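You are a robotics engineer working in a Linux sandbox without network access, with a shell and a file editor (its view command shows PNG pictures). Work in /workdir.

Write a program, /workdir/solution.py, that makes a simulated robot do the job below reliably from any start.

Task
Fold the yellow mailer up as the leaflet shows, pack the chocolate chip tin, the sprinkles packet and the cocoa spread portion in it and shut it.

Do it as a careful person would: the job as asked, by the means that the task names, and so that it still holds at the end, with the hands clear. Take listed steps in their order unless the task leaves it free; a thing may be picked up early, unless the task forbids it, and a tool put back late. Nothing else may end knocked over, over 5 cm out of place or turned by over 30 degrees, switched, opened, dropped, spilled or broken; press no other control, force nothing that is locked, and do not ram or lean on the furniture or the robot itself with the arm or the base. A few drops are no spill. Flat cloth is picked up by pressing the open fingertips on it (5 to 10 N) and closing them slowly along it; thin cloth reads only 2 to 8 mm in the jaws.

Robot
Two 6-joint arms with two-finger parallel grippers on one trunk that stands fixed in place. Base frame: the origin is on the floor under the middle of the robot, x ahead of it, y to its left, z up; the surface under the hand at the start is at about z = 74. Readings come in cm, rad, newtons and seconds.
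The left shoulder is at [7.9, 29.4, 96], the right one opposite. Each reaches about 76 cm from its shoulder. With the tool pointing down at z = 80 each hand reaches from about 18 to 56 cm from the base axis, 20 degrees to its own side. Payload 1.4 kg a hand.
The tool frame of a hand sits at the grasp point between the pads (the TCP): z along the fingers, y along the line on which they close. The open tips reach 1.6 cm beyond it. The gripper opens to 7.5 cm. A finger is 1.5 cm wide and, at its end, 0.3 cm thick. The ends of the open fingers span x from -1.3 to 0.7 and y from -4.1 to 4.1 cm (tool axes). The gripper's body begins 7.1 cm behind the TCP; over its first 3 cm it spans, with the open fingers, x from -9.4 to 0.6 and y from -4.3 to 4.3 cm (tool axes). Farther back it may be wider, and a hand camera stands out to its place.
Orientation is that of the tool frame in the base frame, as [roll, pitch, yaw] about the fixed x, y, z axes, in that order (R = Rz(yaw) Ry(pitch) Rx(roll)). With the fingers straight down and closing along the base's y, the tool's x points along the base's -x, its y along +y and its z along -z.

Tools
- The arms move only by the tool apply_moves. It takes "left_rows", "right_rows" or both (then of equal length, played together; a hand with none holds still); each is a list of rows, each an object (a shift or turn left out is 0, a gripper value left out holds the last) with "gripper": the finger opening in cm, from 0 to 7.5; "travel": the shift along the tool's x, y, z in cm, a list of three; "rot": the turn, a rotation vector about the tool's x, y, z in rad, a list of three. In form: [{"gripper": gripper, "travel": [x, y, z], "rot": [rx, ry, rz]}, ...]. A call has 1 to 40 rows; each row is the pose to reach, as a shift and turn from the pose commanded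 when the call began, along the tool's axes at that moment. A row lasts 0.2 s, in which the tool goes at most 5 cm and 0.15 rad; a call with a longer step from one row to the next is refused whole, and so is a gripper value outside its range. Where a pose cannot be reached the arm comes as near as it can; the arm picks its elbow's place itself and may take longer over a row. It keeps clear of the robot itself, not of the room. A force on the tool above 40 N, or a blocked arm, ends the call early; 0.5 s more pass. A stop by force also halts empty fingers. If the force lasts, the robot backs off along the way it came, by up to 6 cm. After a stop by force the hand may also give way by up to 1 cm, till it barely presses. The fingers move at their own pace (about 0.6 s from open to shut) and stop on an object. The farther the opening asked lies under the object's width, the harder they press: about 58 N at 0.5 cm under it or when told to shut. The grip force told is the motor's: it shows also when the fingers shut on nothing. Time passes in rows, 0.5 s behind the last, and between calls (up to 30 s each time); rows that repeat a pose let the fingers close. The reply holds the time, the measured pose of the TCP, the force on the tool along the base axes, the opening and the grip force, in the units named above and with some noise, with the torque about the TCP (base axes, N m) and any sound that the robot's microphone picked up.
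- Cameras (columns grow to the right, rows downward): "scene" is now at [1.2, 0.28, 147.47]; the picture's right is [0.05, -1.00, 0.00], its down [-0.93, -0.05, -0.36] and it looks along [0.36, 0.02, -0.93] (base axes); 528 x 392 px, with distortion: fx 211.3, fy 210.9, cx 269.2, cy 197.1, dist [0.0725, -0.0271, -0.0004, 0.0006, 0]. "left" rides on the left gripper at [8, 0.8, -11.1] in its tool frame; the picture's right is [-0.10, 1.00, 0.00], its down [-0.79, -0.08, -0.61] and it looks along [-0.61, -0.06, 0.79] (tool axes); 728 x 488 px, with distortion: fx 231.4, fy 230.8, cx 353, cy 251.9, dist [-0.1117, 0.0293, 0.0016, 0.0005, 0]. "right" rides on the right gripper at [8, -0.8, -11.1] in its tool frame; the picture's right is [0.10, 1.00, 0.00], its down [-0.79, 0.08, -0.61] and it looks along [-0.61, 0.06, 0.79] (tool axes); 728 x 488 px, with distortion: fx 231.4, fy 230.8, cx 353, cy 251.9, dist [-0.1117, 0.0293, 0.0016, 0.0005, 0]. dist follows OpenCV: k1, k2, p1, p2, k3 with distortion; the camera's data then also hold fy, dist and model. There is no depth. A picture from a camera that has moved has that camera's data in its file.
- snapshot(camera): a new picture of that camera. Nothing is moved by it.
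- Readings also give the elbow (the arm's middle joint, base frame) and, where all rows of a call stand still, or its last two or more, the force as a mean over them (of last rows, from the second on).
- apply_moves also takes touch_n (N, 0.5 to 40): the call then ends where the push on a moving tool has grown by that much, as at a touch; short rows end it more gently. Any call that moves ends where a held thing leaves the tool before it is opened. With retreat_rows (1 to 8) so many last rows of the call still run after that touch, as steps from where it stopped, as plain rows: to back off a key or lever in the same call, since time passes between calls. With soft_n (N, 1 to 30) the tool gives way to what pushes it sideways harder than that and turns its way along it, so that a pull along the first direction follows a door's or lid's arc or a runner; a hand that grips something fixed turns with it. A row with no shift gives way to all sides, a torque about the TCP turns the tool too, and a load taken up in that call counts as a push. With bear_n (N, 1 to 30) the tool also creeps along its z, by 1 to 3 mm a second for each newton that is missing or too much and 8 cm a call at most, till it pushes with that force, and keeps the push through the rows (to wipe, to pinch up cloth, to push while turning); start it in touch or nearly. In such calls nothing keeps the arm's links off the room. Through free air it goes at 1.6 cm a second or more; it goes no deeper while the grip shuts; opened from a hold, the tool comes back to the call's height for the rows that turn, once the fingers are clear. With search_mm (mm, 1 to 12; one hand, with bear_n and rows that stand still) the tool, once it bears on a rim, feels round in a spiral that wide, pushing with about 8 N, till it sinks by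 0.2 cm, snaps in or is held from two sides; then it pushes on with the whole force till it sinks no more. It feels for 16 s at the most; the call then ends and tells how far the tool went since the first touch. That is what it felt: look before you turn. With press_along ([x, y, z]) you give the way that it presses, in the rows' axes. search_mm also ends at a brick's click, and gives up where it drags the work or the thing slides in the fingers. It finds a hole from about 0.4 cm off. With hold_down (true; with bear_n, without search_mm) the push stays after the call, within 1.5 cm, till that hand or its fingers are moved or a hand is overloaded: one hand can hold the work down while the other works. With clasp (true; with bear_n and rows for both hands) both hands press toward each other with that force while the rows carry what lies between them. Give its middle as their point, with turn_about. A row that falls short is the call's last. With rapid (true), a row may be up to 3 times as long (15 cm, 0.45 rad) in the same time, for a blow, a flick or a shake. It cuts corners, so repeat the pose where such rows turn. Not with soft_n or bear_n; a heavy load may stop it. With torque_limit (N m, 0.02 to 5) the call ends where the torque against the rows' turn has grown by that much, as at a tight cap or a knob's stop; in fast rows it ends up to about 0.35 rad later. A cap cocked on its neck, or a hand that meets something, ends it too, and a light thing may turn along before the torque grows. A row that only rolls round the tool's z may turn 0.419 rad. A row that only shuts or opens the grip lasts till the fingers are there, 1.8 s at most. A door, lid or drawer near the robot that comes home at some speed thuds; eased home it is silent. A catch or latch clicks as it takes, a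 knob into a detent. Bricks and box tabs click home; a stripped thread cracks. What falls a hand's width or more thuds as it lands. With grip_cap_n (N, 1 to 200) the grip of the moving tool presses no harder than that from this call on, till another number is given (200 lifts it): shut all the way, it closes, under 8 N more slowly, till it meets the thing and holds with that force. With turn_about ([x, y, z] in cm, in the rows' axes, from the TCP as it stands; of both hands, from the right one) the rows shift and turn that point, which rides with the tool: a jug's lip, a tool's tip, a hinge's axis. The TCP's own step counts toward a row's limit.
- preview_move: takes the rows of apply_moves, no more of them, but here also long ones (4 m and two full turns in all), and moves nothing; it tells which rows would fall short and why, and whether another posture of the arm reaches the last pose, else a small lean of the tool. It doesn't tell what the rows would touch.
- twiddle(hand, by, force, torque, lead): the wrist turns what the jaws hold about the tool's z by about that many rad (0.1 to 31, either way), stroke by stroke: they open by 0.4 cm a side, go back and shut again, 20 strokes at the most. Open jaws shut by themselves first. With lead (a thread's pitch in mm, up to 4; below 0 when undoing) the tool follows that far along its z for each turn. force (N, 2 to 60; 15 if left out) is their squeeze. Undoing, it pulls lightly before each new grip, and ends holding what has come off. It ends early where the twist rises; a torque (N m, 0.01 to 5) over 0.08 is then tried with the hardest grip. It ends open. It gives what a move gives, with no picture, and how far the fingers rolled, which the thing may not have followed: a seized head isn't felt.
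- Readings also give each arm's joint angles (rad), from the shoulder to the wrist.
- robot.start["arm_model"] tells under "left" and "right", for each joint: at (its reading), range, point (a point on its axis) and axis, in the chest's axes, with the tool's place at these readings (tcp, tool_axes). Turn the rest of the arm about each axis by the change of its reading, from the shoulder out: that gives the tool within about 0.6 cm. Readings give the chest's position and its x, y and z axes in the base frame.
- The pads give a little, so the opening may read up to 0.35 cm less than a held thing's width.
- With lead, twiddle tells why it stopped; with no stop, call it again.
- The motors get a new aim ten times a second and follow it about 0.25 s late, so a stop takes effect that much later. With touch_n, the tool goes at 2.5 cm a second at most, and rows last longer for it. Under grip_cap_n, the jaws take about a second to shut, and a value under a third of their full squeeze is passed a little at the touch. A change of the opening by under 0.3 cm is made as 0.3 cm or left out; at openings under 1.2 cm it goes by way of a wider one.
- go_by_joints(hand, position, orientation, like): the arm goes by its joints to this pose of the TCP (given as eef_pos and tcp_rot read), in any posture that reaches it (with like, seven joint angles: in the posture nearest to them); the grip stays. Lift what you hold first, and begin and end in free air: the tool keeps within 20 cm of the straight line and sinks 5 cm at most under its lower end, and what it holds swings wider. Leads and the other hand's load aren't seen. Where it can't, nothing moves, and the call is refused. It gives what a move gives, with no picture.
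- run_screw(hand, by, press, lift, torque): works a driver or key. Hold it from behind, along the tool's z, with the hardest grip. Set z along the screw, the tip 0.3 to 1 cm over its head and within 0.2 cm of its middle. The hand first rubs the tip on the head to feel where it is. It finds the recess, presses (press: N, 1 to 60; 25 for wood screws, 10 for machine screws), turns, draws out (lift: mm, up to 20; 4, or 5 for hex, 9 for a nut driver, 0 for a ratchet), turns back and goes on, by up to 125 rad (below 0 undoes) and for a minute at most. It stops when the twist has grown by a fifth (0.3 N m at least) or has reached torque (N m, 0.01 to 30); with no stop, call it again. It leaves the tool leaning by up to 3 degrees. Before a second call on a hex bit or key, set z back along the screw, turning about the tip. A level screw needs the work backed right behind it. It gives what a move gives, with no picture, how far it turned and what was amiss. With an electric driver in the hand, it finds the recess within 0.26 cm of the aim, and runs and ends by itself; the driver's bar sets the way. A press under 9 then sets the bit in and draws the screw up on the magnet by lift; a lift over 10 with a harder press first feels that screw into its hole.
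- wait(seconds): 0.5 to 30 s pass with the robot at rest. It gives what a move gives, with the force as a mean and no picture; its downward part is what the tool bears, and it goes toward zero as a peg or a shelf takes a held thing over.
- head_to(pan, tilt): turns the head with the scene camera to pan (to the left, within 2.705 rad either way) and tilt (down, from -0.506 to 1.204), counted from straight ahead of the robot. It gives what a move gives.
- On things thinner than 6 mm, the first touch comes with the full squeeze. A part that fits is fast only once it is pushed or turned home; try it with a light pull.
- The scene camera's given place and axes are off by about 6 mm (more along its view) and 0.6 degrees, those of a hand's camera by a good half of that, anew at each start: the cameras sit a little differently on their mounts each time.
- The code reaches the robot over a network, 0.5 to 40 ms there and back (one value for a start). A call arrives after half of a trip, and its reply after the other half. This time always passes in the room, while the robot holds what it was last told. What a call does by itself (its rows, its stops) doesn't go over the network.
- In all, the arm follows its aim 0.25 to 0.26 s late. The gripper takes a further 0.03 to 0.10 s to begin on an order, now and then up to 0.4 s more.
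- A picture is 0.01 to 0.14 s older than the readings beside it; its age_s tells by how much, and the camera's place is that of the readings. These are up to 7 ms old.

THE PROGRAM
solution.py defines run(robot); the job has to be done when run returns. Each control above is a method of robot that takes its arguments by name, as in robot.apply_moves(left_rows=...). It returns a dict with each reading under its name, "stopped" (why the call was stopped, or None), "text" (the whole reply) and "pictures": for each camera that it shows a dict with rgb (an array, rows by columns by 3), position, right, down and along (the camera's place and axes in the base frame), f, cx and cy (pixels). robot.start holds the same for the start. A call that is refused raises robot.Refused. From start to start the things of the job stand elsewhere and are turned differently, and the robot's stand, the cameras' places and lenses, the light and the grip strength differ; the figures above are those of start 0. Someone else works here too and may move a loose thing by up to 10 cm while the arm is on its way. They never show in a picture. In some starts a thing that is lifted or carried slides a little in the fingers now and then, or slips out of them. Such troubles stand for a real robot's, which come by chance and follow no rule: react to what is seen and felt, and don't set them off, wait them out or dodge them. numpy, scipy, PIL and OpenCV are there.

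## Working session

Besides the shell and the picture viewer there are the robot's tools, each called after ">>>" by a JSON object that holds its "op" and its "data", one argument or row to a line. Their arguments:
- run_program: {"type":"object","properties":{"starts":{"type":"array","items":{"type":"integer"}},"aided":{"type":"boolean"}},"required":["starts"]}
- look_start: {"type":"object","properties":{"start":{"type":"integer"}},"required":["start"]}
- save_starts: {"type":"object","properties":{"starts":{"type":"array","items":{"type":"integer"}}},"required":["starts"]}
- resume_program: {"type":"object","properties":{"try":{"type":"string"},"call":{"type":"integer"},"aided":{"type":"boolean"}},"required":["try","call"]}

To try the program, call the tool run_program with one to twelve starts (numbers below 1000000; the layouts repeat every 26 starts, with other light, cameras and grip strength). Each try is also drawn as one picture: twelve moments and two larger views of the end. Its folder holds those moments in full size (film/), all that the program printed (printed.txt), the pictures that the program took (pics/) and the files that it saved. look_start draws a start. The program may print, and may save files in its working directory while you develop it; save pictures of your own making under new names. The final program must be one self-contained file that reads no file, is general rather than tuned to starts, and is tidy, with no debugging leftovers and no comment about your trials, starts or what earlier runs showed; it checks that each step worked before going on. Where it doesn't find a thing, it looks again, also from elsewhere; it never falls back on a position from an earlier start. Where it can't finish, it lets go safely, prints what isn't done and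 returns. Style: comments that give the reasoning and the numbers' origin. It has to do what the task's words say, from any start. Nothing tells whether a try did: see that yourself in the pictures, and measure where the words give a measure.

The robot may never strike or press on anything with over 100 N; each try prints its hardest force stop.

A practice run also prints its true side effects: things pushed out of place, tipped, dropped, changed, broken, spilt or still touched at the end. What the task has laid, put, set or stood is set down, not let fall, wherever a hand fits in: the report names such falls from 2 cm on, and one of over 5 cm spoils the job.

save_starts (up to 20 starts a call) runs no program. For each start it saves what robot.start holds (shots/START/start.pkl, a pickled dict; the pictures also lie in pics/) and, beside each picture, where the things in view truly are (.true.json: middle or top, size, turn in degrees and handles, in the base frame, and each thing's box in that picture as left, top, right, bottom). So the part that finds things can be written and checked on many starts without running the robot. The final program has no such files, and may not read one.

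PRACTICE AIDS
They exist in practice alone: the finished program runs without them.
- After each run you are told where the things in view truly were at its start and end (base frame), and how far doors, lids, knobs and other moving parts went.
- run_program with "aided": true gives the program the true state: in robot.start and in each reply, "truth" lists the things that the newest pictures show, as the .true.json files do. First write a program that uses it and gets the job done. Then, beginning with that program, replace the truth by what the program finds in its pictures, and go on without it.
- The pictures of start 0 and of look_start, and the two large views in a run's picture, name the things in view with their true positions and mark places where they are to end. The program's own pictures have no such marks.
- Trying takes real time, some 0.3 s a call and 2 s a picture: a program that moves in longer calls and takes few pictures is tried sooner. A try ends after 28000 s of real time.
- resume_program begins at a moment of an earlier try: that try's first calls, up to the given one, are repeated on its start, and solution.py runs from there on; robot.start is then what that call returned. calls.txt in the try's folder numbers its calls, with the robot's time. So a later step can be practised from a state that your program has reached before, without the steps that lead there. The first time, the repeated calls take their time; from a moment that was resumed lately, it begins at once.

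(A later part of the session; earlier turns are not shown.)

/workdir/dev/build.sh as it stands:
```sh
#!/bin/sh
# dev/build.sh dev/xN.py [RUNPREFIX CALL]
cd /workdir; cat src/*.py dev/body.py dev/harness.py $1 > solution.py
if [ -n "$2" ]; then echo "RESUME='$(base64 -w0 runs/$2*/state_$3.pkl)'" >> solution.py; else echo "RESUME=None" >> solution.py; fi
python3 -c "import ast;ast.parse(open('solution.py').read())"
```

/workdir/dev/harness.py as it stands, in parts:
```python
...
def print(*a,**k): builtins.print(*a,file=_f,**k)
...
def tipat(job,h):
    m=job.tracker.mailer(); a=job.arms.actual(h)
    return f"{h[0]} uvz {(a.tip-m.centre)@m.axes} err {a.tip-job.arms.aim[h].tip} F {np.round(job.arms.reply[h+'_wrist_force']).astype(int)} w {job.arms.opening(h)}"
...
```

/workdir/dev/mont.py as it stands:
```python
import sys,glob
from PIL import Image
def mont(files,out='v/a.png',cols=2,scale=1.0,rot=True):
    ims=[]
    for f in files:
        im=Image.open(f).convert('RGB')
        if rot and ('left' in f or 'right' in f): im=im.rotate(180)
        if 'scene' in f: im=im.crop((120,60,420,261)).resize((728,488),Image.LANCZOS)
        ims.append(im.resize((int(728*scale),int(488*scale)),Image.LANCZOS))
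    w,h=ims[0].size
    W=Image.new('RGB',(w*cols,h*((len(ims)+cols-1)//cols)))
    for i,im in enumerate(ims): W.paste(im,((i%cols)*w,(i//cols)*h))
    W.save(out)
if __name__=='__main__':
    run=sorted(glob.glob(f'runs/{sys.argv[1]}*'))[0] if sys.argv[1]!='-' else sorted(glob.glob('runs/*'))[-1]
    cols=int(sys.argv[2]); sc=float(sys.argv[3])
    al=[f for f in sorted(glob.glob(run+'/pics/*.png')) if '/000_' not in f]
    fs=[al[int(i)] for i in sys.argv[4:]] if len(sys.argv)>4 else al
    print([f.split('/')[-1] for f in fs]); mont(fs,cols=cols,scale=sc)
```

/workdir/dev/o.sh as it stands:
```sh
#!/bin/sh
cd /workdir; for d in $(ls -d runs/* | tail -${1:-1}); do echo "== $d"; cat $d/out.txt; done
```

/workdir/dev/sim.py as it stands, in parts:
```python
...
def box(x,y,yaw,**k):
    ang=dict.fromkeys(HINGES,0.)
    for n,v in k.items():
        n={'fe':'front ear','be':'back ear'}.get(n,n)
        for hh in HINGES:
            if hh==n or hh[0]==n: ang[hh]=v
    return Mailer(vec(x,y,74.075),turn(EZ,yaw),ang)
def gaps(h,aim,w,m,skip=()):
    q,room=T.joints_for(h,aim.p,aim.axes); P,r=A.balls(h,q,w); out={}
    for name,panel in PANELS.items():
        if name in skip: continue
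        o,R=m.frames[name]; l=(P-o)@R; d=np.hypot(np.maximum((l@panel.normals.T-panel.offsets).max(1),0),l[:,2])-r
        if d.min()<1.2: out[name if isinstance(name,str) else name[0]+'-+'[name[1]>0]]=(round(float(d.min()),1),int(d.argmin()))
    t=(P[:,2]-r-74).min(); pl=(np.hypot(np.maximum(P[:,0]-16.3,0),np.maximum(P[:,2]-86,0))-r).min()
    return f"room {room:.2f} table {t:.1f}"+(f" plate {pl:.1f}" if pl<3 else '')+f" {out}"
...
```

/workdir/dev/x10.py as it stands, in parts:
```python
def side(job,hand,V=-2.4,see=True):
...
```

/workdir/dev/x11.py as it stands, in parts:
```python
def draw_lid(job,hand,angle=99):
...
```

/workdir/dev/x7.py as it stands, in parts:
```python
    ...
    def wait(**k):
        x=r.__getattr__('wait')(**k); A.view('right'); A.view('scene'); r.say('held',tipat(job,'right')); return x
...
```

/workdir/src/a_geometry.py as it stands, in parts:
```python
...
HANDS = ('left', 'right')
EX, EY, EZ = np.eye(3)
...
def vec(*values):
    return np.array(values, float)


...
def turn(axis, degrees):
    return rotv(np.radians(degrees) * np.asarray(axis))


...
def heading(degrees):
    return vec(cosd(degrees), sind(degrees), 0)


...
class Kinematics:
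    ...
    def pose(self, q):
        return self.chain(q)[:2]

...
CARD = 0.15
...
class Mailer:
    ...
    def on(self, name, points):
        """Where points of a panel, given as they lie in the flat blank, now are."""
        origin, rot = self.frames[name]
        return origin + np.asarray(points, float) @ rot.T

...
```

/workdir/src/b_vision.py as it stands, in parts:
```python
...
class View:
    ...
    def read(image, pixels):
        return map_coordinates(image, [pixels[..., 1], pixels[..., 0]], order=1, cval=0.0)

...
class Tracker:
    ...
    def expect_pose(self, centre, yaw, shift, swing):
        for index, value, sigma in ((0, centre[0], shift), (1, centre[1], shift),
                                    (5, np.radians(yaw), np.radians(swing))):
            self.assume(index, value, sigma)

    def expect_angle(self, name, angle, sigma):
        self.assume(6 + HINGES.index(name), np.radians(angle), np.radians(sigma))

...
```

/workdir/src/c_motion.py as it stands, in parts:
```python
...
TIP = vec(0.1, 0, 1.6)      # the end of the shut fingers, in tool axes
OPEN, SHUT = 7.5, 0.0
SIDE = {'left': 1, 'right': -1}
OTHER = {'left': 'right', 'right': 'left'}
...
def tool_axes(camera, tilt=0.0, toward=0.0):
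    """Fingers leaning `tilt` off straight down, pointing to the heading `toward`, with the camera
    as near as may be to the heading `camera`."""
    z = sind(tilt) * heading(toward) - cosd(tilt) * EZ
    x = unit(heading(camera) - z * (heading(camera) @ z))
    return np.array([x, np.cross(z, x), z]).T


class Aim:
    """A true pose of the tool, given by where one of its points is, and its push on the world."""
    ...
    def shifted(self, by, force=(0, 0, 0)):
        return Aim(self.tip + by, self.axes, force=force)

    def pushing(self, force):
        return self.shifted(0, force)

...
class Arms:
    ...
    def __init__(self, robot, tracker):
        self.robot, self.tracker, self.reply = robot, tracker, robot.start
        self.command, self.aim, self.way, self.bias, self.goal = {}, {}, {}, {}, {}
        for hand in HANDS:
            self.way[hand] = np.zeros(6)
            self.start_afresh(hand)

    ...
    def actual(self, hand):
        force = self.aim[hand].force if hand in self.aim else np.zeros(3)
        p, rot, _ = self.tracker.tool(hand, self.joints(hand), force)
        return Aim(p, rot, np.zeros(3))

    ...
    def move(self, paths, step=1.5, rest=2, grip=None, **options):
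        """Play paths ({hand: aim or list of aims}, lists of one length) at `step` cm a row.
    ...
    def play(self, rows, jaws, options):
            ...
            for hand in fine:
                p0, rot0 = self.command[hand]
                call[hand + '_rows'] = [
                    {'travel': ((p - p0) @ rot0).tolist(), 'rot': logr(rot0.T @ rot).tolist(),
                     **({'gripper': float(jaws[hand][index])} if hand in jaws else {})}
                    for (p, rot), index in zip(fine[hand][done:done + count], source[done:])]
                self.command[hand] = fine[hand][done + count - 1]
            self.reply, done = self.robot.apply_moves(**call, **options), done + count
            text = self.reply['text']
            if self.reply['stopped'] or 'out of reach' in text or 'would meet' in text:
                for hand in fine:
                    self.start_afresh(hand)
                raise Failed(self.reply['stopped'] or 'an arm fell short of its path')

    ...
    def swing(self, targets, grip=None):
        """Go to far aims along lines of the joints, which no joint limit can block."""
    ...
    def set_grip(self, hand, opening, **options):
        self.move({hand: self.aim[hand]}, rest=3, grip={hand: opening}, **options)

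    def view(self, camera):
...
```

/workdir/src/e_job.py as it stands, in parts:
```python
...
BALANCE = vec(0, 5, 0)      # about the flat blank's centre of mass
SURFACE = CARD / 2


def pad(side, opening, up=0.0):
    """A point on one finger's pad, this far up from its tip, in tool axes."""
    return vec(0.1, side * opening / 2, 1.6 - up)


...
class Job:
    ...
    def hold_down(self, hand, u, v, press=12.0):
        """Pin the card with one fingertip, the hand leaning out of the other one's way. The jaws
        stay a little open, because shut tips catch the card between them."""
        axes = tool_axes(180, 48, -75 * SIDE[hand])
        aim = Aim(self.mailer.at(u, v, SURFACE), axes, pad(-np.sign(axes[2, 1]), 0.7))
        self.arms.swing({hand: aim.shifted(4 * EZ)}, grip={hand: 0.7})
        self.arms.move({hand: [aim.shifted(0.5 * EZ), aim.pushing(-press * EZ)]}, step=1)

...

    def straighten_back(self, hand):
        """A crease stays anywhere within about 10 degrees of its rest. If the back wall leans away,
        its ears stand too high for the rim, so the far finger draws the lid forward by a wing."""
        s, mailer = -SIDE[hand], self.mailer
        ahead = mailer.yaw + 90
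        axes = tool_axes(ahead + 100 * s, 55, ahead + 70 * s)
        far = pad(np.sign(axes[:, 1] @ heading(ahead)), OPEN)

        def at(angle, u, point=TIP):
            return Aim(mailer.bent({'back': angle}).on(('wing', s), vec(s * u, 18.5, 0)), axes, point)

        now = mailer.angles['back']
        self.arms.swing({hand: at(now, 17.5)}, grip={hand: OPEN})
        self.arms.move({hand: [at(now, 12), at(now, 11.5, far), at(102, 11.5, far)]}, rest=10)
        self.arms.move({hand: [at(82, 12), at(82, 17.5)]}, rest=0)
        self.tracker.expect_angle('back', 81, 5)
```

>>> {"op": "resume_program", "data": {
  "try": "runs/042_start4",
  "call": 185,
  "aided": true
}}

```text
start 4: the program ran to its end; ended at 455 s after 20 calls; force stops 0; side effects: none; picture: runs/046_start4/film.png
truly, at the start (base frame, cm): yellow mailer middle [42.9, 2.3, 74.1], turned -93.0 degrees; chocolate chip tin middle [49.0, -20.5, 75.1], turned -142.0 degrees; yellow mailer inside top [43.3, 2.3, 74.2], turned -93.0 degrees; sprinkles packet middle [42.1, -30.5, 75.0], turned 30.0 degrees; cocoa spread portion middle [40.4, 35.2, 74.9], turned -142.0 degrees; yellow mailer right front ear middle [33.8, -9.0, 74.1], turned to -0.0 degrees (shut 90.0, open 0.0); yellow mailer right wall top middle [42.0, -13.5, 74.1], turned to 0.0 degrees (shut 90.0, open 0.0); yellow mailer right outer wall middle [42.2, -10.2, 74.1], turned to -0.0 degrees (shut 90.0, open 0.0); yellow mailer right inner wall middle [41.8, -16.6, 74.1], turned to 0.0 degrees (shut 90.0, open 0.0); yellow mailer left front ear middle [35.1, 14.6, 74.1], turned to -0.0 degrees (shut 90.0, open 0.0); yellow mailer front wall middle [34.3, 2.8, 74.1], turned to 0.0 degrees (shut 90.0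, open 0.0); yellow mailer left outer wall middle [43.6, 14.9, 74.1], turned to -0.0 degrees (shut 90.0, open 0.0); yellow mailer left wall top middle [43.8, 18.2, 74.1], turned to 0.0 degrees (shut 90.0, open 0.0); yellow mailer left inner wall middle [44.0, 21.3, 74.1], turned to 0.0 degrees (shut 90.0, open 0.0); yellow mailer right back ear middle [50.7, -9.9, 74.1], turned to 0.0 degrees (shut 90.0, open 0.0); yellow mailer back wall middle [51.5, 1.9, 74.1], turned to -0.0 degrees (shut 90.0, open 0.0)
truly, at the end (base frame, cm): yellow mailer middle [40.6, 1.7, 74.1], turned -106.0 degrees; chocolate chip tin middle [44.9, -25.1, 75.1], turned -92.0 degrees; yellow mailer inside top [41.0, 1.6, 74.2], turned -106.0 degrees; sprinkles packet middle [34.2, -29.9, 75.0], turned 27.0 degrees; cocoa spread portion middle [40.4, 35.2, 74.9], turned -142.0 degrees; yellow mailer right lid wing middle [45.0, -11.0, 85.5], turned to 1.4 degrees (shut 90.0, open 0.0); yellow mailer right inner wall middle [35.4, -16.6, 74.2], turned to 0.2 degrees (shut 90.0, open 0.0); yellow mailer right back ear middle [41.5, -8.9, 77.4], turned to 76.9 degrees (shut 90.0, open 0.0); yellow mailer right wall top middle [36.3, -13.6, 74.1], turned to -0.2 degrees (shut 90.0, open 0.0); yellow mailer right outer wall middle [37.2, -10.5, 74.1], turned to 0.5 degrees (shut 90.0, open 0.0); yellow mailer right front ear middle [34.5, -6.6, 77.3], turned to 83.8 degrees (shut 90.0, open 0.0); yellow mailer lid middle [48.0, -0.4, 85.4], turned to 0.9 degrees (shut 90.0, open 0.0); yellow mailer tuck flap middle [49.5, -0.8, 93.4], turned to -1.3 degrees (shut 90.0, open 0.0); yellow mailer back wall middle [46.5, 0.0, 77.1], turned to 78.8 degrees (shut 90.0, open 0.0); yellow mailer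 front wall middle [34.8, 3.3, 77.0], turned to 81.6 degrees (shut 90.0, open 0.0); yellow mailer left wall top middle [44.2, 14.5, 79.0], turned to 42.7 degrees (shut 90.0, open 0.0)
truly, parts that move: yellow mailer right front ear turns from 90 (shut) to 0 (open) degrees: -0 at the start, -0 to 83.9 on the way, 83.8 at the end; yellow mailer right wall top turns from 90 (shut) to 0 (open) degrees: 0 at the start, -0.2 to 0 on the way, -0.2 at the end; yellow mailer right outer wall turns from 90 (shut) to 0 (open) degrees: -0 at the start, -0 to 0.7 on the way, 0.5 at the end; yellow mailer right inner wall turns from 90 (shut) to 0 (open) degrees: 0 at the start, 0 to 0.2 on the way, 0.2 at the end; yellow mailer left front ear turns from 90 (shut) to 0 (open) degrees: -0 at the start, -0 to 90.8 on the way, 82.3 at the end; yellow mailer front wall turns from 90 (shut) to 0 (open) degrees: 0 at the start, 0 to 83.1 on the way, 81.6 at the end; yellow mailer left outer wall turns from 90 (shut) to 0 (open) degrees: -0 at the start, -0 to 90.2 on the way, 51.3 at the end; yellow mailer left wall top turns from 90 (shut) to 0 (open) degrees: 0 at the start, 0 to 76.7 on the way, 42.7 at the end
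```

```bash
cd /workdir && sh dev/o.sh | cut -c1-190
```

```text
== runs/046_start4
#186 t421 tilt l uvz [-9.26 -2.48  4.24] err [-0.08  0.03 -0.19] F [-2  2  0] w 1.87 1.0 75.7 96.8 172.5 | ([40.5, 0.0, 74.6], -104.0, 3) fe+=84 fe-=89 front=83 o-=90 t-=76 i-=97 be+=77 back
#188 t423 2.6 l uvz [-9.4  -2.51  3.68] err [-0.12 -0.04 -0.14] F [ 0 -1  1] w 1.87 1.0 75.6 98.7 174.3 | ([40.4, -0.2, 74.3], -104.0, 1) fe+=84 fe-=89 front=83 o-=89 t-=76 i-=99 be+=77 back
#189 t424 3 l uvz [-9.54 -2.5   3.21] err [-0.11 -0.05 -0.21] F [1 0 2] w 1.87 0.6 75.6 100.0 175.6 | ([40.3, -0.3, 74.1], -104.0, 0) fe+=84 fe-=89 front=83 o-=90 t-=76 i-=100 be+=77 back=73
#190 t425 3.3 l uvz [-9.56 -2.5   3.17] err [-0.13 -0.13  0.04] F [ 0 -1  2] w 1.87 1.0 75.6 100.1 175.7 | ([40.3, -0.3, 74.1], -104.0, 0) fe+=84 fe-=89 front=83 o-=90 t-=76 i-=100 be+=77 ba
#191 t427 3.6 l uvz [-9.61 -2.42  3.04] err [-0.06 -0.21  0.22] F [-1  0  3] w 1.87 1.6 75.4 100.3 175.7 | ([40.4, -0.3, 74.1], -105.0, 0) fe+=84 fe-=90 front=83 o-=90 t-=75 i-=100 be+=77 ba
#192 t428 3.9 l uvz [-9.6  -2.37  2.94] err [-0.05 -0.34  0.42] F [-2 -1  3] w 1.87 1.8 74.9 101.2 176.1 | ([40.4, -0.3, 74.1], -105.0, 0) fe+=84 fe-=90 front=83 o-=90 t-=75 i-=101 be+=77 ba
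#193 t429 4.2 l uvz [-9.7  -2.17  2.74] err [ 0.15 -0.4   0.52] F [ 0 -1  3] w 1.87 1.6 73.7 102.9 176.6 | ([40.4, -0.2, 74.1], -105.0, 0) fe+=84 fe-=91 front=83 o-=90 t-=74 i-=103 be+=77 ba
#194 t431 4.5 l uvz [-9.75 -2.13  2.35] err [ 0.17 -0.46  0.43] F [ 0 -1  3] w 1.87 0.5 72.9 106.0 178.9 | ([40.4, -0.2, 74.1], -105.0, 0) fe+=84 fe-=91 front=83 o-=90 t-=73 i-=106 be+=77 ba
#195 t432 4.8 l uvz [-9.92 -2.13  2.01] err [ 0.18 -0.4   0.38] F [-1 -2  3] w 1.87 1.7 73.2 107.0 180.2 | ([40.4, -0.2, 74.1], -105.0, 0) fe+=84 fe-=90 front=83 o-=90 t-=73 i-=107 be+=77 ba
#197 t433 ease l uvz [-9.87 -2.11  2.1 ] err [ 0.01 -0.06  0.09] F [ 1 -2  0] w 1.87 1.3 73.2 107.0 180.2 | ([40.4, -0.2, 74.1], -105.0, 0) fe+=84 fe-=90 front=83 o-=90 t-=73 i-=107 be+=77 b
   moved 198 ['_run_module_as_main', '_run_code', 'move'] ([40.6, 1.0, 74.1], -105.0, 0)
#198 t435    open l uvz [-9.86 -2.18  2.07] err [-0.06 -0.06  0.06] F [ 1 -2  0] w 4.49 0.6 62.7 91.8 154.5 | ([40.6, 1.0, 74.1], -105.0, 0) fe+=84 fe-=89 front=83 o-=89 t-=63 i-=92 be+=77 b
   moved 200 ['_run_module_as_main', '_run_code', 'move'] ([40.6, 1.7, 74.1], -105.0, 0)
#200 t437    off l uvz [-9.75 -3.09  7.9 ] err [ 0.04  0.04 -0.11] F [1 1 0] w 4.49 0.1 42.7 62.8 105.5 | ([40.6, 1.7, 74.1], -105.0, 0) fe+=84? fe-=82 front=82 o-=51 t-=43 i-=63 be+=77 back
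#203 t444 alone l uvz [-35.61 -16.35  20.83] err [-0.19 -0.04 -0.05] F [2 1 1] w 4.49 0.1 42.7 62.8 105.5 | ([40.6, 1.7, 74.1], -106.0, 0) fe+=84 fe-=82? front=82 o-=51? t-=43 i-=63? be+=77 
#205 t455 alone l uvz [-35.61 -16.35  20.83] err [-0.19 -0.04 -0.05] F [2 1 1] w 4.49 0.0 42.7 62.8 105.5 | ([40.6, 1.7, 74.1], -106.0, 0) fe+=84 fe-=82? front=82 o-=51? t-=43 i-=63? be+=77 
#205 t455 end | ([40.6, 1.7, 74.1], -106.0, 0) fe+=84 fe-=82? front=82 o-=51? t-=43 i-=63? be+=77 back=79 be-=80? w-=10?
```

```bash
cd /workdir && cat > dev/x12.py <<'EOF'
def trial(job):
    hand='left'; V=-2.0
    A,T,r=job.arms,job.tracker,job.robot; o=OTHER[hand]; s=-SIDE[hand]
    T.expect_pose(r.pose[0],r.pose[1],.1,1); m=job.mailer; ahead=m.yaw+90
    def lean(t): return tool_axes(ahead+180,t,ahead+90*s)@turn(EY,-25)
    def show(*a): print(r.n,*a,tipat(job,hand),r.last[hand+'_grasp_force'],r.ang['rim',s],r.ang['inner',s],round(r.ang['rim',s]+r.ang['inner',s],1),'front',r.ang['front'],r.ang['outer',s],r.pose)
    R=lean(-3)
    def at(h,f=0): return Aim(m.at(s*9.25,V,6.1-h),R,force=(0,0,-f))
    A.move({hand:at(3)},grip={hand:2.2},rest=4); A.move({hand:at(.9)},rest=4); show('top'); A.view(hand)
    A.move({hand:at(1.0)},grip={hand:0},rest=8,grip_cap_n=3); show('pinch')
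    for h in(1.3,1.7,2.1,2.5,2.9,3.3,3.7,4.1):
        A.move({hand:at(h,4)},rest=1,step=.2); show(h)
    A.view(hand)
    A.move({hand:A.actual(hand)},rest=2); show('ease')
    A.move({hand:A.aim[hand]},grip={hand:3.5},rest=4); show('   open'); A.view(hand)
EOF
sh dev/build.sh dev/x12.py 042 185
```

```text
(no output)
```

>>> {"op": "resume_program", "data": {
  "try": "runs/042_start4",
  "call": 185,
  "aided": true
}}

```text
start 4: the program ran to its end; ended at 439 s after 16 calls; force stops 0; side effects: tb box left side is still touched; tb box left inner is still touched; picture: runs/047_start4/film.png
truly, at the start (base frame, cm): yellow mailer middle [42.9, 2.3, 74.1], turned -93.0 degrees; chocolate chip tin middle [49.0, -20.5, 75.1], turned -142.0 degrees; yellow mailer inside top [43.3, 2.3, 74.2], turned -93.0 degrees; sprinkles packet middle [42.1, -30.5, 75.0], turned 30.0 degrees; cocoa spread portion middle [40.4, 35.2, 74.9], turned -142.0 degrees; yellow mailer right front ear middle [33.8, -9.0, 74.1], turned to -0.0 degrees (shut 90.0, open 0.0); yellow mailer right wall top middle [42.0, -13.5, 74.1], turned to 0.0 degrees (shut 90.0, open 0.0); yellow mailer right outer wall middle [42.2, -10.2, 74.1], turned to -0.0 degrees (shut 90.0, open 0.0); yellow mailer right inner wall middle [41.8, -16.6, 74.1], turned to 0.0 degrees (shut 90.0, open 0.0); yellow mailer left front ear middle [35.1, 14.6, 74.1], turned to -0.0 degrees (shut 90.0, open 0.0); yellow mailer front wall middle [34.3, 2.8, 74.1], turned to 0.0 degrees (shut 90.0, open 0.0); yellow mailer left outer wall middle [43.6, 14.9, 74.1], turned to -0.0 degrees (shut 90.0, open 0.0); yellow mailer left wall top middle [43.8, 18.2, 74.1], turned to 0.0 degrees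 (shut 90.0, open 0.0); yellow mailer left inner wall middle [44.0, 21.3, 74.1], turned to 0.0 degrees (shut 90.0, open 0.0); yellow mailer right back ear middle [50.7, -9.9, 74.1], turned to 0.0 degrees (shut 90.0, open 0.0); yellow mailer back wall middle [51.5, 1.9, 74.1], turned to -0.0 degrees (shut 90.0, open 0.0)
truly, at the end (base frame, cm): yellow mailer middle [40.2, 1.3, 74.1], turned -105.0 degrees; chocolate chip tin middle [44.9, -25.1, 75.1], turned -92.0 degrees; yellow mailer inside top [40.5, 1.2, 74.2], turned -105.0 degrees; sprinkles packet middle [34.2, -29.9, 75.0], turned 27.0 degrees; cocoa spread portion middle [40.4, 35.2, 74.9], turned -142.0 degrees; yellow mailer left front ear middle [39.2, 11.3, 77.2], turned to 89.2 degrees (shut 90.0, open 0.0); yellow mailer right lid wing middle [43.9, -11.0, 85.7], turned to 1.5 degrees (shut 90.0, open 0.0); yellow mailer left inner wall middle [42.2, 8.9, 77.8], turned to 91.3 degrees (shut 90.0, open 0.0); yellow mailer left outer wall middle [42.7, 10.7, 77.1], turned to 88.4 degrees (shut 90.0, open 0.0); yellow mailer left wall top middle [42.6, 10.6, 80.2], turned to 59.8 degrees (shut 90.0, open 0.0); yellow mailer left back ear middle [46.0, 9.5, 77.2], turned to 89.2 degrees (shut 90.0, open 0.0); yellow mailer front wall middle [34.4, 2.9, 77.0], turned to 83.1 degrees (shut 90.0, open 0.0); yellow mailer right back ear middle [41.0, -9.1, 77.2], turned to 76.9 degrees (shut 90.0, open 0.0); yellow mailer back wall middle [45.9, -0.2, 77.1], turned to 83.1 degrees (shut 90.0, open 0.0); yellow mailer left lid wing middle [49.3, 10.3, 85.7], turned to 10.3 degrees (shut 90.0, open 0.0); yellow mailer right outer wall middle [36.9, -10.8, 74.1], turned to 0.7 degrees (shut 90.0, open 0.0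)
truly, parts that move: yellow mailer right front ear turns from 90 (shut) to 0 (open) degrees: -0 at the start, -0 to 83.9 on the way, 83.8 at the end; yellow mailer right wall top turns from 90 (shut) to 0 (open) degrees: 0 at the start, 0 to 0 on the way, 0 at the end; yellow mailer right outer wall turns from 90 (shut) to 0 (open) degrees: -0 at the start, -0 to 1.6 on the way, 0.7 at the end; yellow mailer right inner wall turns from 90 (shut) to 0 (open) degrees: 0 at the start, 0 to 0 on the way, 0 at the end; yellow mailer left front ear turns from 90 (shut) to 0 (open) degrees: -0 at the start, -0 to 90.1 on the way, 89.2 at the end; yellow mailer front wall turns from 90 (shut) to 0 (open) degrees: 0 at the start, 0 to 83.2 on the way, 83.1 at the end; yellow mailer left outer wall turns from 90 (shut) to 0 (open) degrees: -0 at the start, -0 to 90.4 on the way, 88.4 at the end; yellow mailer left wall top turns from 90 (shut) to 0 (open) degrees: 0 at the start, 0 to 76.7 on the way, 59.8 at the end
```

```bash
cd /workdir && sh dev/o.sh | cut -c1-190
```

```text
== runs/047_start4
   moved 186 ['_run_module_as_main', '_run_code', 'move'] ([40.9, 0.2, 74.1], -105.0, 0)
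   moved 187 ['_run_module_as_main', '_run_code', 'move'] ([40.8, 0.8, 75.2], -105.0, 5)
187 top l uvz [-9.26 -2.13  5.14] err [-0.13  0.03 -0.06] F [ 1  1 -2] w 2.18 0.9 69.6 84.5 154.1 front 83.0 88.6 ([40.8, 0.8, 75.2], -105.0, 5)
   moved 189 ['_run_module_as_main', '_run_code', 'move'] ([40.9, 0.0, 75.4], -103.0, 3)
189 pinch l uvz [-9.31 -2.13  5.16] err [-0.11  0.09  0.06] F [-1  1 -1] w 0.64 6.8 73.0 107.2 180.2 front 83.0 89.7 ([40.9, 0.0, 75.4], -103.0, 3)
   moved 190 ['_run_module_as_main', '_run_code', 'move'] ([40.2, 0.3, 74.5], -103.0, 2)
190 1.3 l uvz [-9.45 -2.8   4.02] err [-0.73  0.37 -0.78] F [0 0 1] w 0.66 5.5 72.8 107.4 180.2 front 83.1 90.4 ([40.2, 0.3, 74.5], -103.0, 2)
191 1.7 l uvz [-9.53 -3.01  3.27] err [-0.92  0.5  -1.12] F [0 0 2] w 0.7 6.0 72.6 107.6 180.2 front 83.2 90.4 ([40.0, 0.2, 74.1], -104.0, 0)
192 2.1 l uvz [-9.55 -3.04  3.2 ] err [-0.95  0.52 -0.8 ] F [0 1 3] w 0.7 6.2 72.6 107.6 180.2 front 83.2 90.4 ([40.0, 0.2, 74.1], -104.0, 0)
193 2.5 l uvz [-9.54 -3.02  3.21] err [-0.93  0.51 -0.39] F [0 1 6] w 0.7 6.0 72.6 107.6 180.2 front 83.2 90.4 ([40.0, 0.2, 74.1], -104.0, 0)
194 2.9 l uvz [-9.53 -2.99  2.97] err [-0.9   0.49 -0.23] F [-1  2  6] w 0.7 4.4 72.6 107.6 180.2 front 83.2 90.4 ([40.0, 0.2, 74.1], -104.0, 0)
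195 3.3 l uvz [-9.49 -2.9   2.5 ] err [-0.82  0.44 -0.3 ] F [-1  2  6] w 0.73 5.3 72.7 107.5 180.2 front 83.2 90.4 ([40.0, 0.2, 74.1], -104.0, 0)
196 3.7 l uvz [-9.47 -2.83  2.15] err [-0.76  0.4  -0.25] F [-2  2  5] w 0.73 4.8 72.7 107.5 180.2 front 83.2 90.4 ([40.0, 0.2, 74.1], -104.0, 0)
197 4.1 l uvz [-9.47 -2.79  1.75] err [-0.72  0.4  -0.25] F [-1  2  6] w 0.7 4.3 72.7 107.5 180.2 front 83.2 90.4 ([40.0, 0.2, 74.1], -104.0, 0)
199 ease l uvz [-9.52 -2.83  1.78] err [-0.02  0.05  0.03] F [1 2 3] w 0.7 4.3 72.7 107.5 180.2 front 83.2 90.4 ([40.0, 0.2, 74.1], -104.0, 0)
   moved 200 ['_run_module_as_main', '_run_code', 'move'] ([40.2, 1.3, 74.1], -105.0, 0)
200    open l uvz [-9.54 -2.86  1.71] err [-0.05  0.08 -0.04] F [0 0 2] w 3.52 0.4 59.8 91.3 151.1 front 83.1 88.4 ([40.2, 1.3, 74.1], -105.0, 0)
#201 t439 end | ([40.2, 1.3, 74.1], -105.0, 0) fe+=84? fe-=89 front=83 o-=88 t-=60 i-=91 be+=77 back=83 be-=89 w-=10
```

```bash
cd /workdir && cat > dev/x12.py <<'EOF'
def trial(job):
    hand='left'; V=-1.0
    A,T,r=job.arms,job.tracker,job.robot; o=OTHER[hand]; s=-SIDE[hand]
    def show(*a): print(r.n,*a,tipat(job,hand),r.ang['rim',s],r.ang['inner',s],round(r.ang['rim',s]+r.ang['inner',s],1),'front',r.ang['front'],r.ang['outer',s],r.pose)
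    A.set_grip(hand,3.5); A.view(hand); show('open')
    a=A.actual(hand); A.move({hand:[a,Aim(a.tip+8*EZ-2*EX,a.axes)]}); show('up')
    r.wait(seconds=10); show('10s')
    T.expect_pose(r.pose[0],r.pose[1],.1,1); m=job.mailer; ahead=m.yaw+90
    R=tool_axes(ahead+110,40,ahead-50)
    def at(z,f=0): return Aim(m.at(s*9.3,V,z),R,vec(.6,0,1.0),force=(0,0,-f))
    A.move({hand:at(9)},grip={hand:0}); A.view(hand); A.move({hand:at(6.6)},step=.5); show('over')
    for f in(2,4,7,10,15,20):
        A.move({hand:at(6.1,f)},rest=3,step=.3); show(f)
    A.view(hand)
    A.move({hand:[at(6.1),at(9)]}); show('off'); A.view(hand)
EOF
sh dev/build.sh dev/x12.py 042 191
```

```text
(no output)
```

>>> {"op": "resume_program", "data": {
  "try": "runs/042_start4",
  "call": 191,
  "aided": true
}}

```text
start 4: the program ran to its end; ended at 457 s after 16 calls; force stops 0; side effects: none; picture: runs/048_start4/film.png
truly, at the start (base frame, cm): yellow mailer middle [42.9, 2.3, 74.1], turned -93.0 degrees; chocolate chip tin middle [49.0, -20.5, 75.1], turned -142.0 degrees; yellow mailer inside top [43.3, 2.3, 74.2], turned -93.0 degrees; sprinkles packet middle [42.1, -30.5, 75.0], turned 30.0 degrees; cocoa spread portion middle [40.4, 35.2, 74.9], turned -142.0 degrees; yellow mailer right front ear middle [33.8, -9.0, 74.1], turned to -0.0 degrees (shut 90.0, open 0.0); yellow mailer right wall top middle [42.0, -13.5, 74.1], turned to 0.0 degrees (shut 90.0, open 0.0); yellow mailer right outer wall middle [42.2, -10.2, 74.1], turned to -0.0 degrees (shut 90.0, open 0.0); yellow mailer right inner wall middle [41.8, -16.6, 74.1], turned to 0.0 degrees (shut 90.0, open 0.0); yellow mailer left front ear middle [35.1, 14.6, 74.1], turned to -0.0 degrees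 (shut 90.0, open 0.0); yellow mailer front wall middle [34.3, 2.8, 74.1], turned to 0.0 degrees (shut 90.0, open 0.0); yellow mailer left outer wall middle [43.6, 14.9, 74.1], turned to -0.0 degrees (shut 90.0, open 0.0); yellow mailer left wall top middle [43.8, 18.2, 74.1], turned to 0.0 degrees (shut 90.0, open 0.0); yellow mailer left inner wall middle [44.0, 21.3, 74.1], turned to 0.0 degrees (shut 90.0, open 0.0); yellow mailer right back ear middle [50.7, -9.9, 74.1], turned to 0.0 degrees (shut 90.0, open 0.0); yellow mailer back wall middle [51.5, 1.9, 74.1], turned to -0.0 degrees (shut 90.0, open 0.0)
truly, at the end (base frame, cm): yellow mailer middle [40.2, -0.2, 74.1], turned -99.0 degrees; chocolate chip tin middle [44.9, -25.1, 75.1], turned -92.0 degrees; yellow mailer inside top [40.6, -0.2, 74.2], turned -99.0 degrees; sprinkles packet middle [34.2, -29.9, 75.0], turned 27.0 degrees; cocoa spread portion middle [40.4, 35.2, 74.9], turned -142.0 degrees; yellow mailer right lid wing middle [44.5, -12.0, 85.7], turned to 1.5 degrees (shut 90.0, open 0.0); yellow mailer left wall top middle [41.7, 9.1, 80.1], turned to 88.6 degrees (shut 90.0, open 0.0); yellow mailer left lid wing middle [47.6, 9.8, 85.7], turned to 10.3 degrees (shut 90.0, open 0.0); yellow mailer left inner wall middle [41.6, 8.8, 77.2], turned to 90.7 degrees (shut 90.0, open 0.0); yellow mailer left outer wall middle [41.7, 9.3, 77.1], turned to 89.5 degrees (shut 90.0, open 0.0); yellow mailer left front ear middle [38.4, 9.6, 77.1], turned to 89.5 degrees (shut 90.0, open 0.0); yellow mailer right back ear middle [41.9, -10.5, 77.1], turned to 77.0 degrees (shut 90.0, open 0.0); yellow mailer left back ear middle [44.9, 8.6, 77.1], turned to 89.5 degrees (shut 90.0, open 0.0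); yellow mailer right front ear middle [35.4, -9.1, 77.1], turned to 83.9 degrees (shut 90.0, open 0.0); yellow mailer right outer wall middle [38.2, -12.6, 74.1], turned to 0.0 degrees (shut 90.0, open 0.0); yellow mailer lid middle [46.3, -1.1, 85.6], turned to 0.8 degrees (shut 90.0, open 0.0)
truly, parts that move: yellow mailer right front ear turns from 90 (shut) to 0 (open) degrees: -0 at the start, -0 to 83.9 on the way, 83.9 at the end; yellow mailer right wall top turns from 90 (shut) to 0 (open) degrees: 0 at the start, -0.2 to 0 on the way, -0.2 at the end; yellow mailer right outer wall turns from 90 (shut) to 0 (open) degrees: -0 at the start, -0.4 to -0 on the way, 0 at the end; yellow mailer right inner wall turns from 90 (shut) to 0 (open) degrees: 0 at the start, 0 to 0 on the way, 0 at the end; yellow mailer left front ear turns from 90 (shut) to 0 (open) degrees: -0 at the start, -0 to 90.6 on the way, 89.5 at the end; yellow mailer front wall turns from 90 (shut) to 0 (open) degrees: 0 at the start, 0 to 86.8 on the way, 86.8 at the end; yellow mailer left outer wall turns from 90 (shut) to 0 (open) degrees: -0 at the start, -0 to 90.4 on the way, 89.5 at the end; yellow mailer left wall top turns from 90 (shut) to 0 (open) degrees: 0 at the start, 0 to 89.7 on the way, 88.6 at the end
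```

```bash
cd /workdir && sh dev/o.sh | cut -c1-190; python3 dev/mont.py - 2 0.8 -4 -3 -2 -1
```

```text
== runs/048_start4
   moved 192 ['_run_code', 'set_grip', 'move'] ([40.2, -0.1, 74.1], -99.0, 0)
193 open l uvz [-9.78 -3.97  0.13] err [-1.49  0.68 -1.18] F [ 0 -1  3] w 3.52 74.7 104.5 179.2 front 82.8 89.7 ([40.2, -0.1, 74.1], -99.0, 0)
194 up l uvz [-9.48 -6.09  8.14] err [-0.12  0.03  0.02] F [ 0  1 -1] w 3.52 74.7 104.5 179.2 front 82.9 89.7 ([40.1, 0.0, 74.1], -99.0, 0)
195 10s l uvz [-9.48 -6.09  8.14] err [-0.12  0.03  0.02] F [ 0  1 -1] w 3.52 74.7 104.5 179.2 front 82.9 89.7 ([40.1, 0.0, 74.1], -99.0, 0)
198 over l uvz [-8.7  -0.81  6.25] err [-0.1   0.11 -0.18] F [0 0 1] w 0.0 74.1 105.0 179.1 front 82.9 89.7 ([40.1, 0.0, 74.1], -99.0, 0)
199 2 l uvz [-8.63 -0.81  6.12] err [-0.11  0.05  0.19] F [-3  2  6] w 0.0 74.7 104.4 179.1 front 83.0 89.9 ([40.1, 0.0, 74.1], -99.0, 0)
200 4 l uvz [-8.58 -0.8   6.08] err [-0.11 -0.01  0.15] F [-2  2  8] w 0.0 77.2 102.0 179.2 front 83.1 90.0 ([40.1, 0.0, 74.1], -99.0, 0)
201 7 l uvz [-8.47 -0.77  6.12] err [-0.09 -0.11  0.19] F [-2  1 12] w 0.0 80.9 98.3 179.2 front 83.3 89.9 ([40.1, 0.0, 74.1], -99.0, 0)
202 10 l uvz [-8.54 -0.83  5.98] err [-0.15 -0.04  0.05] F [-4  1 15] w 0.0 86.4 92.9 179.3 front 83.7 90.0 ([40.1, 0.0, 74.1], -99.0, 0)
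   ! 203 None ['heard: click, click']
203 15 l uvz [-8.51 -0.92  5.92] err [-0.24 -0.06 -0.01] F [-1 -1 19] w 0.0 88.9 91.6 180.5 front 86.7 90.3 ([40.1, 0.0, 74.1], -99.0, 0)
204 20 l uvz [-8.52 -1.2   5.48] err [-0.51 -0.   -0.46] F [ 0 -1 20] w 0.0 89.7 90.7 180.4 front 86.8 90.4 ([40.1, 0.0, 74.1], -99.0, 0)
206 off l uvz [-8.47 -0.63  9.1 ] err [ 0.04 -0.14  0.27] F [ 0  0 -1] w 0.0 88.6 90.7 179.3 front 86.8 89.5 ([40.2, -0.2, 74.1], -99.0, 0)
#207 t457 end | ([40.2, -0.2, 74.1], -99.0, 0) fe+=84 fe-=90 front=87? o-=90 t-=89 i-=91 be+=77 back=73? be-=90 w-=10
['240_left.png', '245_left.png', '253_left.png', '255_left.png']
```

View /workdir/v/a.png

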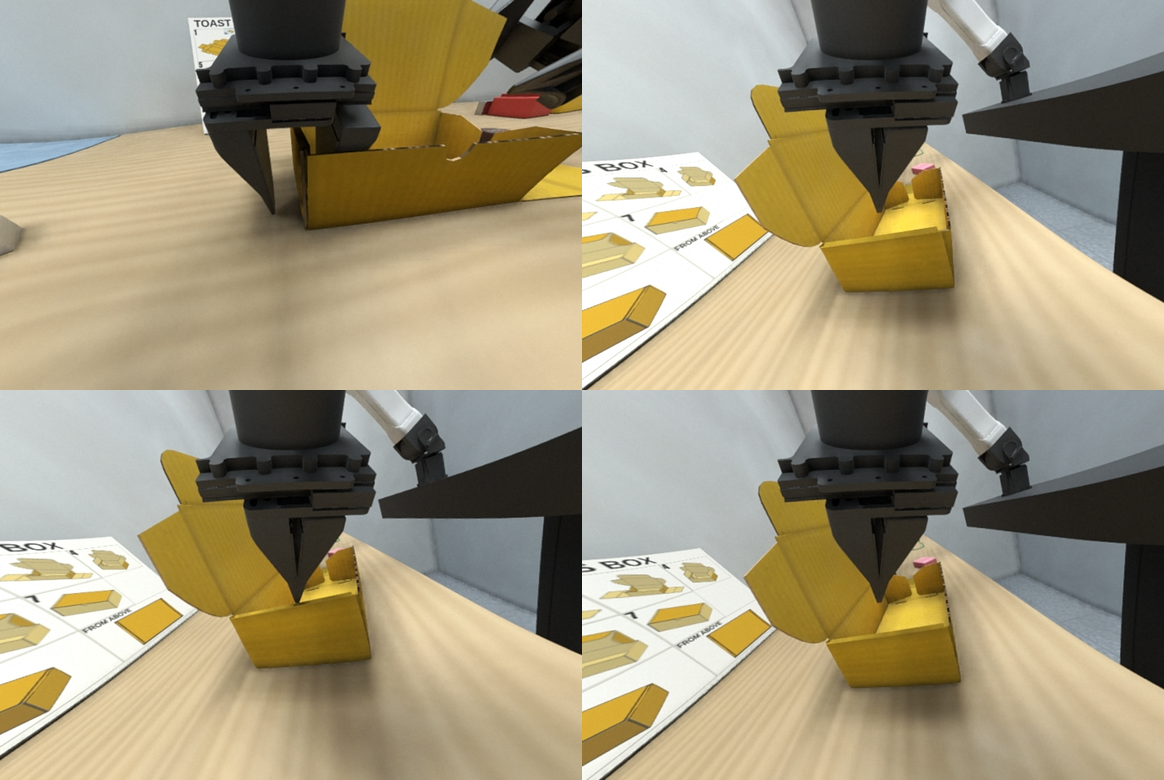

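```bash
cd /workdir
python3 - <<'EOF'
import re
p='/workdir/src/e_job.py'; s=open(p).read()
s=s.replace("axes = tool_axes(180, 48, -75 * SIDE[hand])","axes = tool_axes(180, 42, -90 * SIDE[hand])")
i=s.index("    def straighten_back")
s=s[:i]+'''    def draw_lid(self, hand):
        """A crease stays anywhere within about 10 degrees of its rest. If the back wall leans away,
        its ears stand too high for the rim, so the far finger draws the lid upright by a wing.
        Returns the way out."""
        s, mailer = -SIDE[hand], self.mailer
        ahead = mailer.yaw + 90
        axes = tool_axes(ahead + 100 * s, 55, ahead + 70 * s)
        far = pad(np.sign(axes[:, 1] @ heading(ahead)), OPEN)

        def at(angle, u, point=TIP):
            return Aim(mailer.bent({'back': angle}).on(('wing', s), vec(s * u, 18.5, 0)), axes, point)

        self.arms.swing({hand: at(72, 17.5)}, grip={hand: OPEN})
        self.arms.move({hand: [at(72, 12), at(72, 11.5, far), at(91, 11.5, far)]})
        self.tracker.expect_angle('back', 87, 3)
        return [at(85, 12), at(85, 17.5)]

    def press_rim(self, hand, v, force):
        """Bear down on a side wall. The shut fingers lie across its top, so the aim may be a
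        centimetre off."""
        s, mailer = -SIDE[hand], self.mailer
        ahead = mailer.yaw + 90
        aim = Aim(mailer.at(s * 9.15, v, 6.15), tool_axes(ahead - 115 * s, 55, ahead + 65 * s),
                  vec(0.6, 0, 1.1))
        self.arms.swing({hand: aim.shifted(3 * EZ)}, grip={hand: SHUT})
        self.arms.move({hand: [aim.shifted(0.4 * EZ), aim.pushing(-force * EZ)]}, step=1)

    def side_axes(self, hand, tilt):
        """The fingers close across a side wall, lean away from the lid, and point inward by `tilt`."""
        ahead = self.mailer.yaw + 90
        return tool_axes(ahead + 180, tilt, ahead - 90 * SIDE[hand]) @ turn(EY, -25)

    def raise_side(self, hand):
        """The other hand lifts the front wall, so that the fingertips get under the flat side."""
        s, mailer, holder = -SIDE[hand], self.mailer, OTHER[hand]
        axes, hold = self.side_axes(hand, 50), self.arms.aim[holder]

        def at(u, z):
            return Aim(mailer.at(s * u, ROLL_AT, z), axes)

        self.arms.swing({hand: at(24, 3)}, grip={hand: SHUT})
        self.arms.move({holder: hold.shifted(4 * EZ + 0.5 * heading(mailer.yaw + 90))}, step=1)
        self.arms.move({hand: [at(23, 0.7), at(20.3, 0.7), at(20.3, 2)]}, step=1, rest=0)
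        self.arms.move({holder: hold, hand: at(20, 2.2)}, step=1, rest=0)

    def roll_side(self, hand):
        """The upper finger stands the side up and pushes its inner wall over, while the lower one
        comes to lie against the outer wall; then both close on the fold."""
        s, mailer = -SIDE[hand], self.mailer
        axes = self.side_axes(hand, 50)
        upper = np.sign(axes[2, 1])

        def bent(outer, roll):
            return mailer.bent({('outer', s): outer, ('rim', s): 0.4 * roll, ('inner', s): 0.6 * roll})

        path = []
        for outer, roll in [(a, 0) for a in range(20, 91, 10)] + [(90, a) for a in range(15, 76, 15)]:
            opening = np.interp(outer, [50, 90], [0, 6.2])
            gap = np.interp(outer + roll, [0, 40, 60, 105], [1.5, 0.5, 0.3, 0.15])
            path.append((Aim(bent(outer, roll).on(('inner', s), vec(s * 20.2, ROLL_AT, -gap)), axes,
                             pad(upper, opening)), opening))
        for roll in (90, 105, 120, 135, 150, 160):
            shape, up = bent(90, roll), np.interp(roll, [120, 160], [0, 1])
            inner = shape.on(('inner', s), vec(s * (20.2 - up), ROLL_AT, -SURFACE))
            outer = shape.on(('outer', s), vec(s * (11.5 + up), ROLL_AT, -SURFACE))
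            opening = np.linalg.norm(inner - outer)
            tilt = np.degrees(np.arcsin((inner - outer)[2] / opening))
            path.append((Aim((inner + outer) / 2, self.side_axes(hand, tilt)), opening))
        aims, openings = zip(*path)
        self.arms.move({hand: list(aims)}, step=1, grip={hand: openings})
        for name, angle in (('outer', 90), ('rim', 75), ('inner', 100)):
            self.tracker.expect_angle((name, s), angle, 2)

    def seat_tabs(self, hand):
        """Sliding down the pinched double wall drags its tabs into the mouths of their slots, where
        they stay. Tilted, the inner fingertip presses lower than the outer pad, which keeps the
        pinch from squeezing the rim flat."""
        aim = Aim(self.mailer.at(-SIDE[hand] * 9.35, ROLL_AT, 3.4), self.side_axes(hand, -6))
        self.arms.move({hand: aim}, rest=6, grip={hand: SHUT}, grip_cap_n=14)
        self.arms.move({hand: aim.pushing(-30 * EZ)}, rest=4)
        self.arms.move({hand: self.arms.actual(hand).pushing(-2 * EZ)}, rest=1)
        self.arms.move({hand: self.arms.aim[hand]}, rest=3, grip={hand: 3.0}, grip_cap_n=200)
'''
s=s.replace("SURFACE = CARD / 2\n","SURFACE = CARD / 2\nROLL_AT = -2.4              # where along a side wall the fingers work, clear of the lid\n")
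open(p,'w').write(s)
p='/workdir/src/c_motion.py'; s=open(p).read()
s=s.replace("""            text = self.reply['text']
""","""            text = self.reply['text']
            self.clicks += text.count('click')
""")
s=s.replace("""        for hand in HANDS:
            self.way[hand] = np.zeros(6)
""","""        self.clicks = 0
        for hand in HANDS:
            self.way[hand] = np.zeros(6)
""")
open(p,'w').write(s)
EOF
cat > dev/t16.py <<'EOF'
exec(open('dev/sim.py').read())
for x in (42,45):
  m=box(x,0,-90,front=87,back=87,fe=90,be=90,outer=90,rim=90,inner=90)
  for hand in HANDS:
    s=-SIDE[hand]; ahead=0
    for v in (0,-4.3):
      for cam,tilt,tw in((115,55,65),(100,55,80),(125,60,55),(115,62,65)):
        a=Aim(m.at(s*9.15,v,6.15),tool_axes(ahead-cam*s,tilt,ahead+tw*s),vec(.6,0,1.1))
        if hand=='left': print(x,hand,v,cam,tilt,tw,gaps(hand,a,0,m))
  m=box(x,0,-90,front=87,back=80,fe=90,be=90)
  for t,u,z,w in((50,24,.7,0),(50,20,.7,0),(50,12,8,6.2),(30,8,4,5),(0,9.3,3,2),(-6,9.3,2,.6)):
    R=tool_axes(180,t,-90)@turn(EY,-25); print(t,gaps('left',Aim(m.at(-u,-2.4,z),R),w,m))
EOF
python3 dev/t16.py
```

```text
42 left 0 115 55 65 room 0.72 table 4.9 {'outer-': (0.3, 0), 'rim-': (0.0, 0), 'inner-': (0.0, 0)}
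42 left 0 100 55 80 room 0.70 table 4.9 {'outer-': (0.4, 0), 'rim-': (0.1, 0), 'inner-': (0.1, 0)}
42 left 0 125 60 55 room 0.57 table 3.6 {'outer-': (0.3, 0), 'rim-': (0.0, 0), 'inner-': (0.0, 0)}
42 left 0 115 62 65 room 0.64 table 3.0 {'outer-': (0.3, 0), 'rim-': (0.1, 0), 'inner-': (0.1, 0)}
42 left -4.3 115 55 65 room 0.54 table 4.9 {'front': (1.2, 3), 'front ear-': (0.4, 0), 'outer-': (0.3, 0), 'rim-': (0.0, 0), 'inner-': (0.0, 0)}
42 left -4.3 100 55 80 room 0.70 table 4.9 {'front': (1.1, 1), 'front ear-': (0.4, 0), 'outer-': (0.4, 0), 'rim-': (0.1, 0), 'inner-': (0.1, 0)}
42 left -4.3 125 60 55 room 0.40 table 3.6 {'front': (1.1, 3), 'front ear-': (0.4, 0), 'outer-': (0.3, 0), 'rim-': (0.0, 0), 'inner-': (0.0, 0)}
42 left -4.3 115 62 65 room 0.45 table 3.0 {'front': (1.1, 3), 'front ear-': (0.4, 0), 'outer-': (0.3, 0), 'rim-': (0.1, 0), 'inner-': (0.1, 0)}
50 room 0.64 table 0.4 {}
50 room 0.68 table 0.4 {'inner-': (0.3, 0)}
50 room 0.62 table 5.3 {}
30 room 0.75 table 2.6 {'front ear-': (0.6, 0)}
0 room 1.03 table 2.9 {'front ear-': (0.2, 4)}
-6 room 1.10 table 1.9 {'front': (1.1, 11), 'front ear-': (-0.7, 4)}
45 left 0 115 55 65 room 0.85 table 4.9 {'outer-': (0.3, 0), 'rim-': (0.0, 0), 'inner-': (0.0, 0)}
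45 left 0 100 55 80 room 0.69 table 4.9 {'outer-': (0.4, 0), 'rim-': (0.1, 0), 'inner-': (0.1, 0)}
45 left 0 125 60 55 room 0.70 table 3.6 {'outer-': (0.3, 0), 'rim-': (0.0, 0), 'inner-': (0.0, 0)}
45 left 0 115 62 65 room 0.77 table 3.0 {'outer-': (0.3, 0), 'rim-': (0.1, 0), 'inner-': (0.1, 0)}
45 left -4.3 115 55 65 room 0.66 table 4.9 {'front': (1.2, 3), 'front ear-': (0.4, 0), 'outer-': (0.3, 0), 'rim-': (0.0, 0), 'inner-': (0.0, 0)}
45 left -4.3 100 55 80 room 0.71 table 4.9 {'front': (1.1, 1), 'front ear-': (0.4, 0), 'outer-': (0.4, 0), 'rim-': (0.1, 0), 'inner-': (0.1, 0)}
45 left -4.3 125 60 55 room 0.52 table 3.6 {'front': (1.1, 3), 'front ear-': (0.4, 0), 'outer-': (0.3, 0), 'rim-': (0.0, 0), 'inner-': (0.0, 0)}
45 left -4.3 115 62 65 room 0.58 table 3.0 {'front': (1.1, 3), 'front ear-': (0.4, 0), 'outer-': (0.3, 0), 'rim-': (0.1, 0), 'inner-': (0.1, 0)}
50 room 0.65 table 0.4 {}
50 room 0.70 table 0.4 {'inner-': (0.3, 0)}
50 room 0.75 table 5.3 {}
30 room 0.88 table 2.6 {'front ear-': (0.6, 0)}
0 room 1.15 table 2.9 {'front ear-': (0.2, 4)}
-6 room 1.19 table 1.9 {'front': (1.1, 11), 'front ear-': (-0.7, 4)}
```

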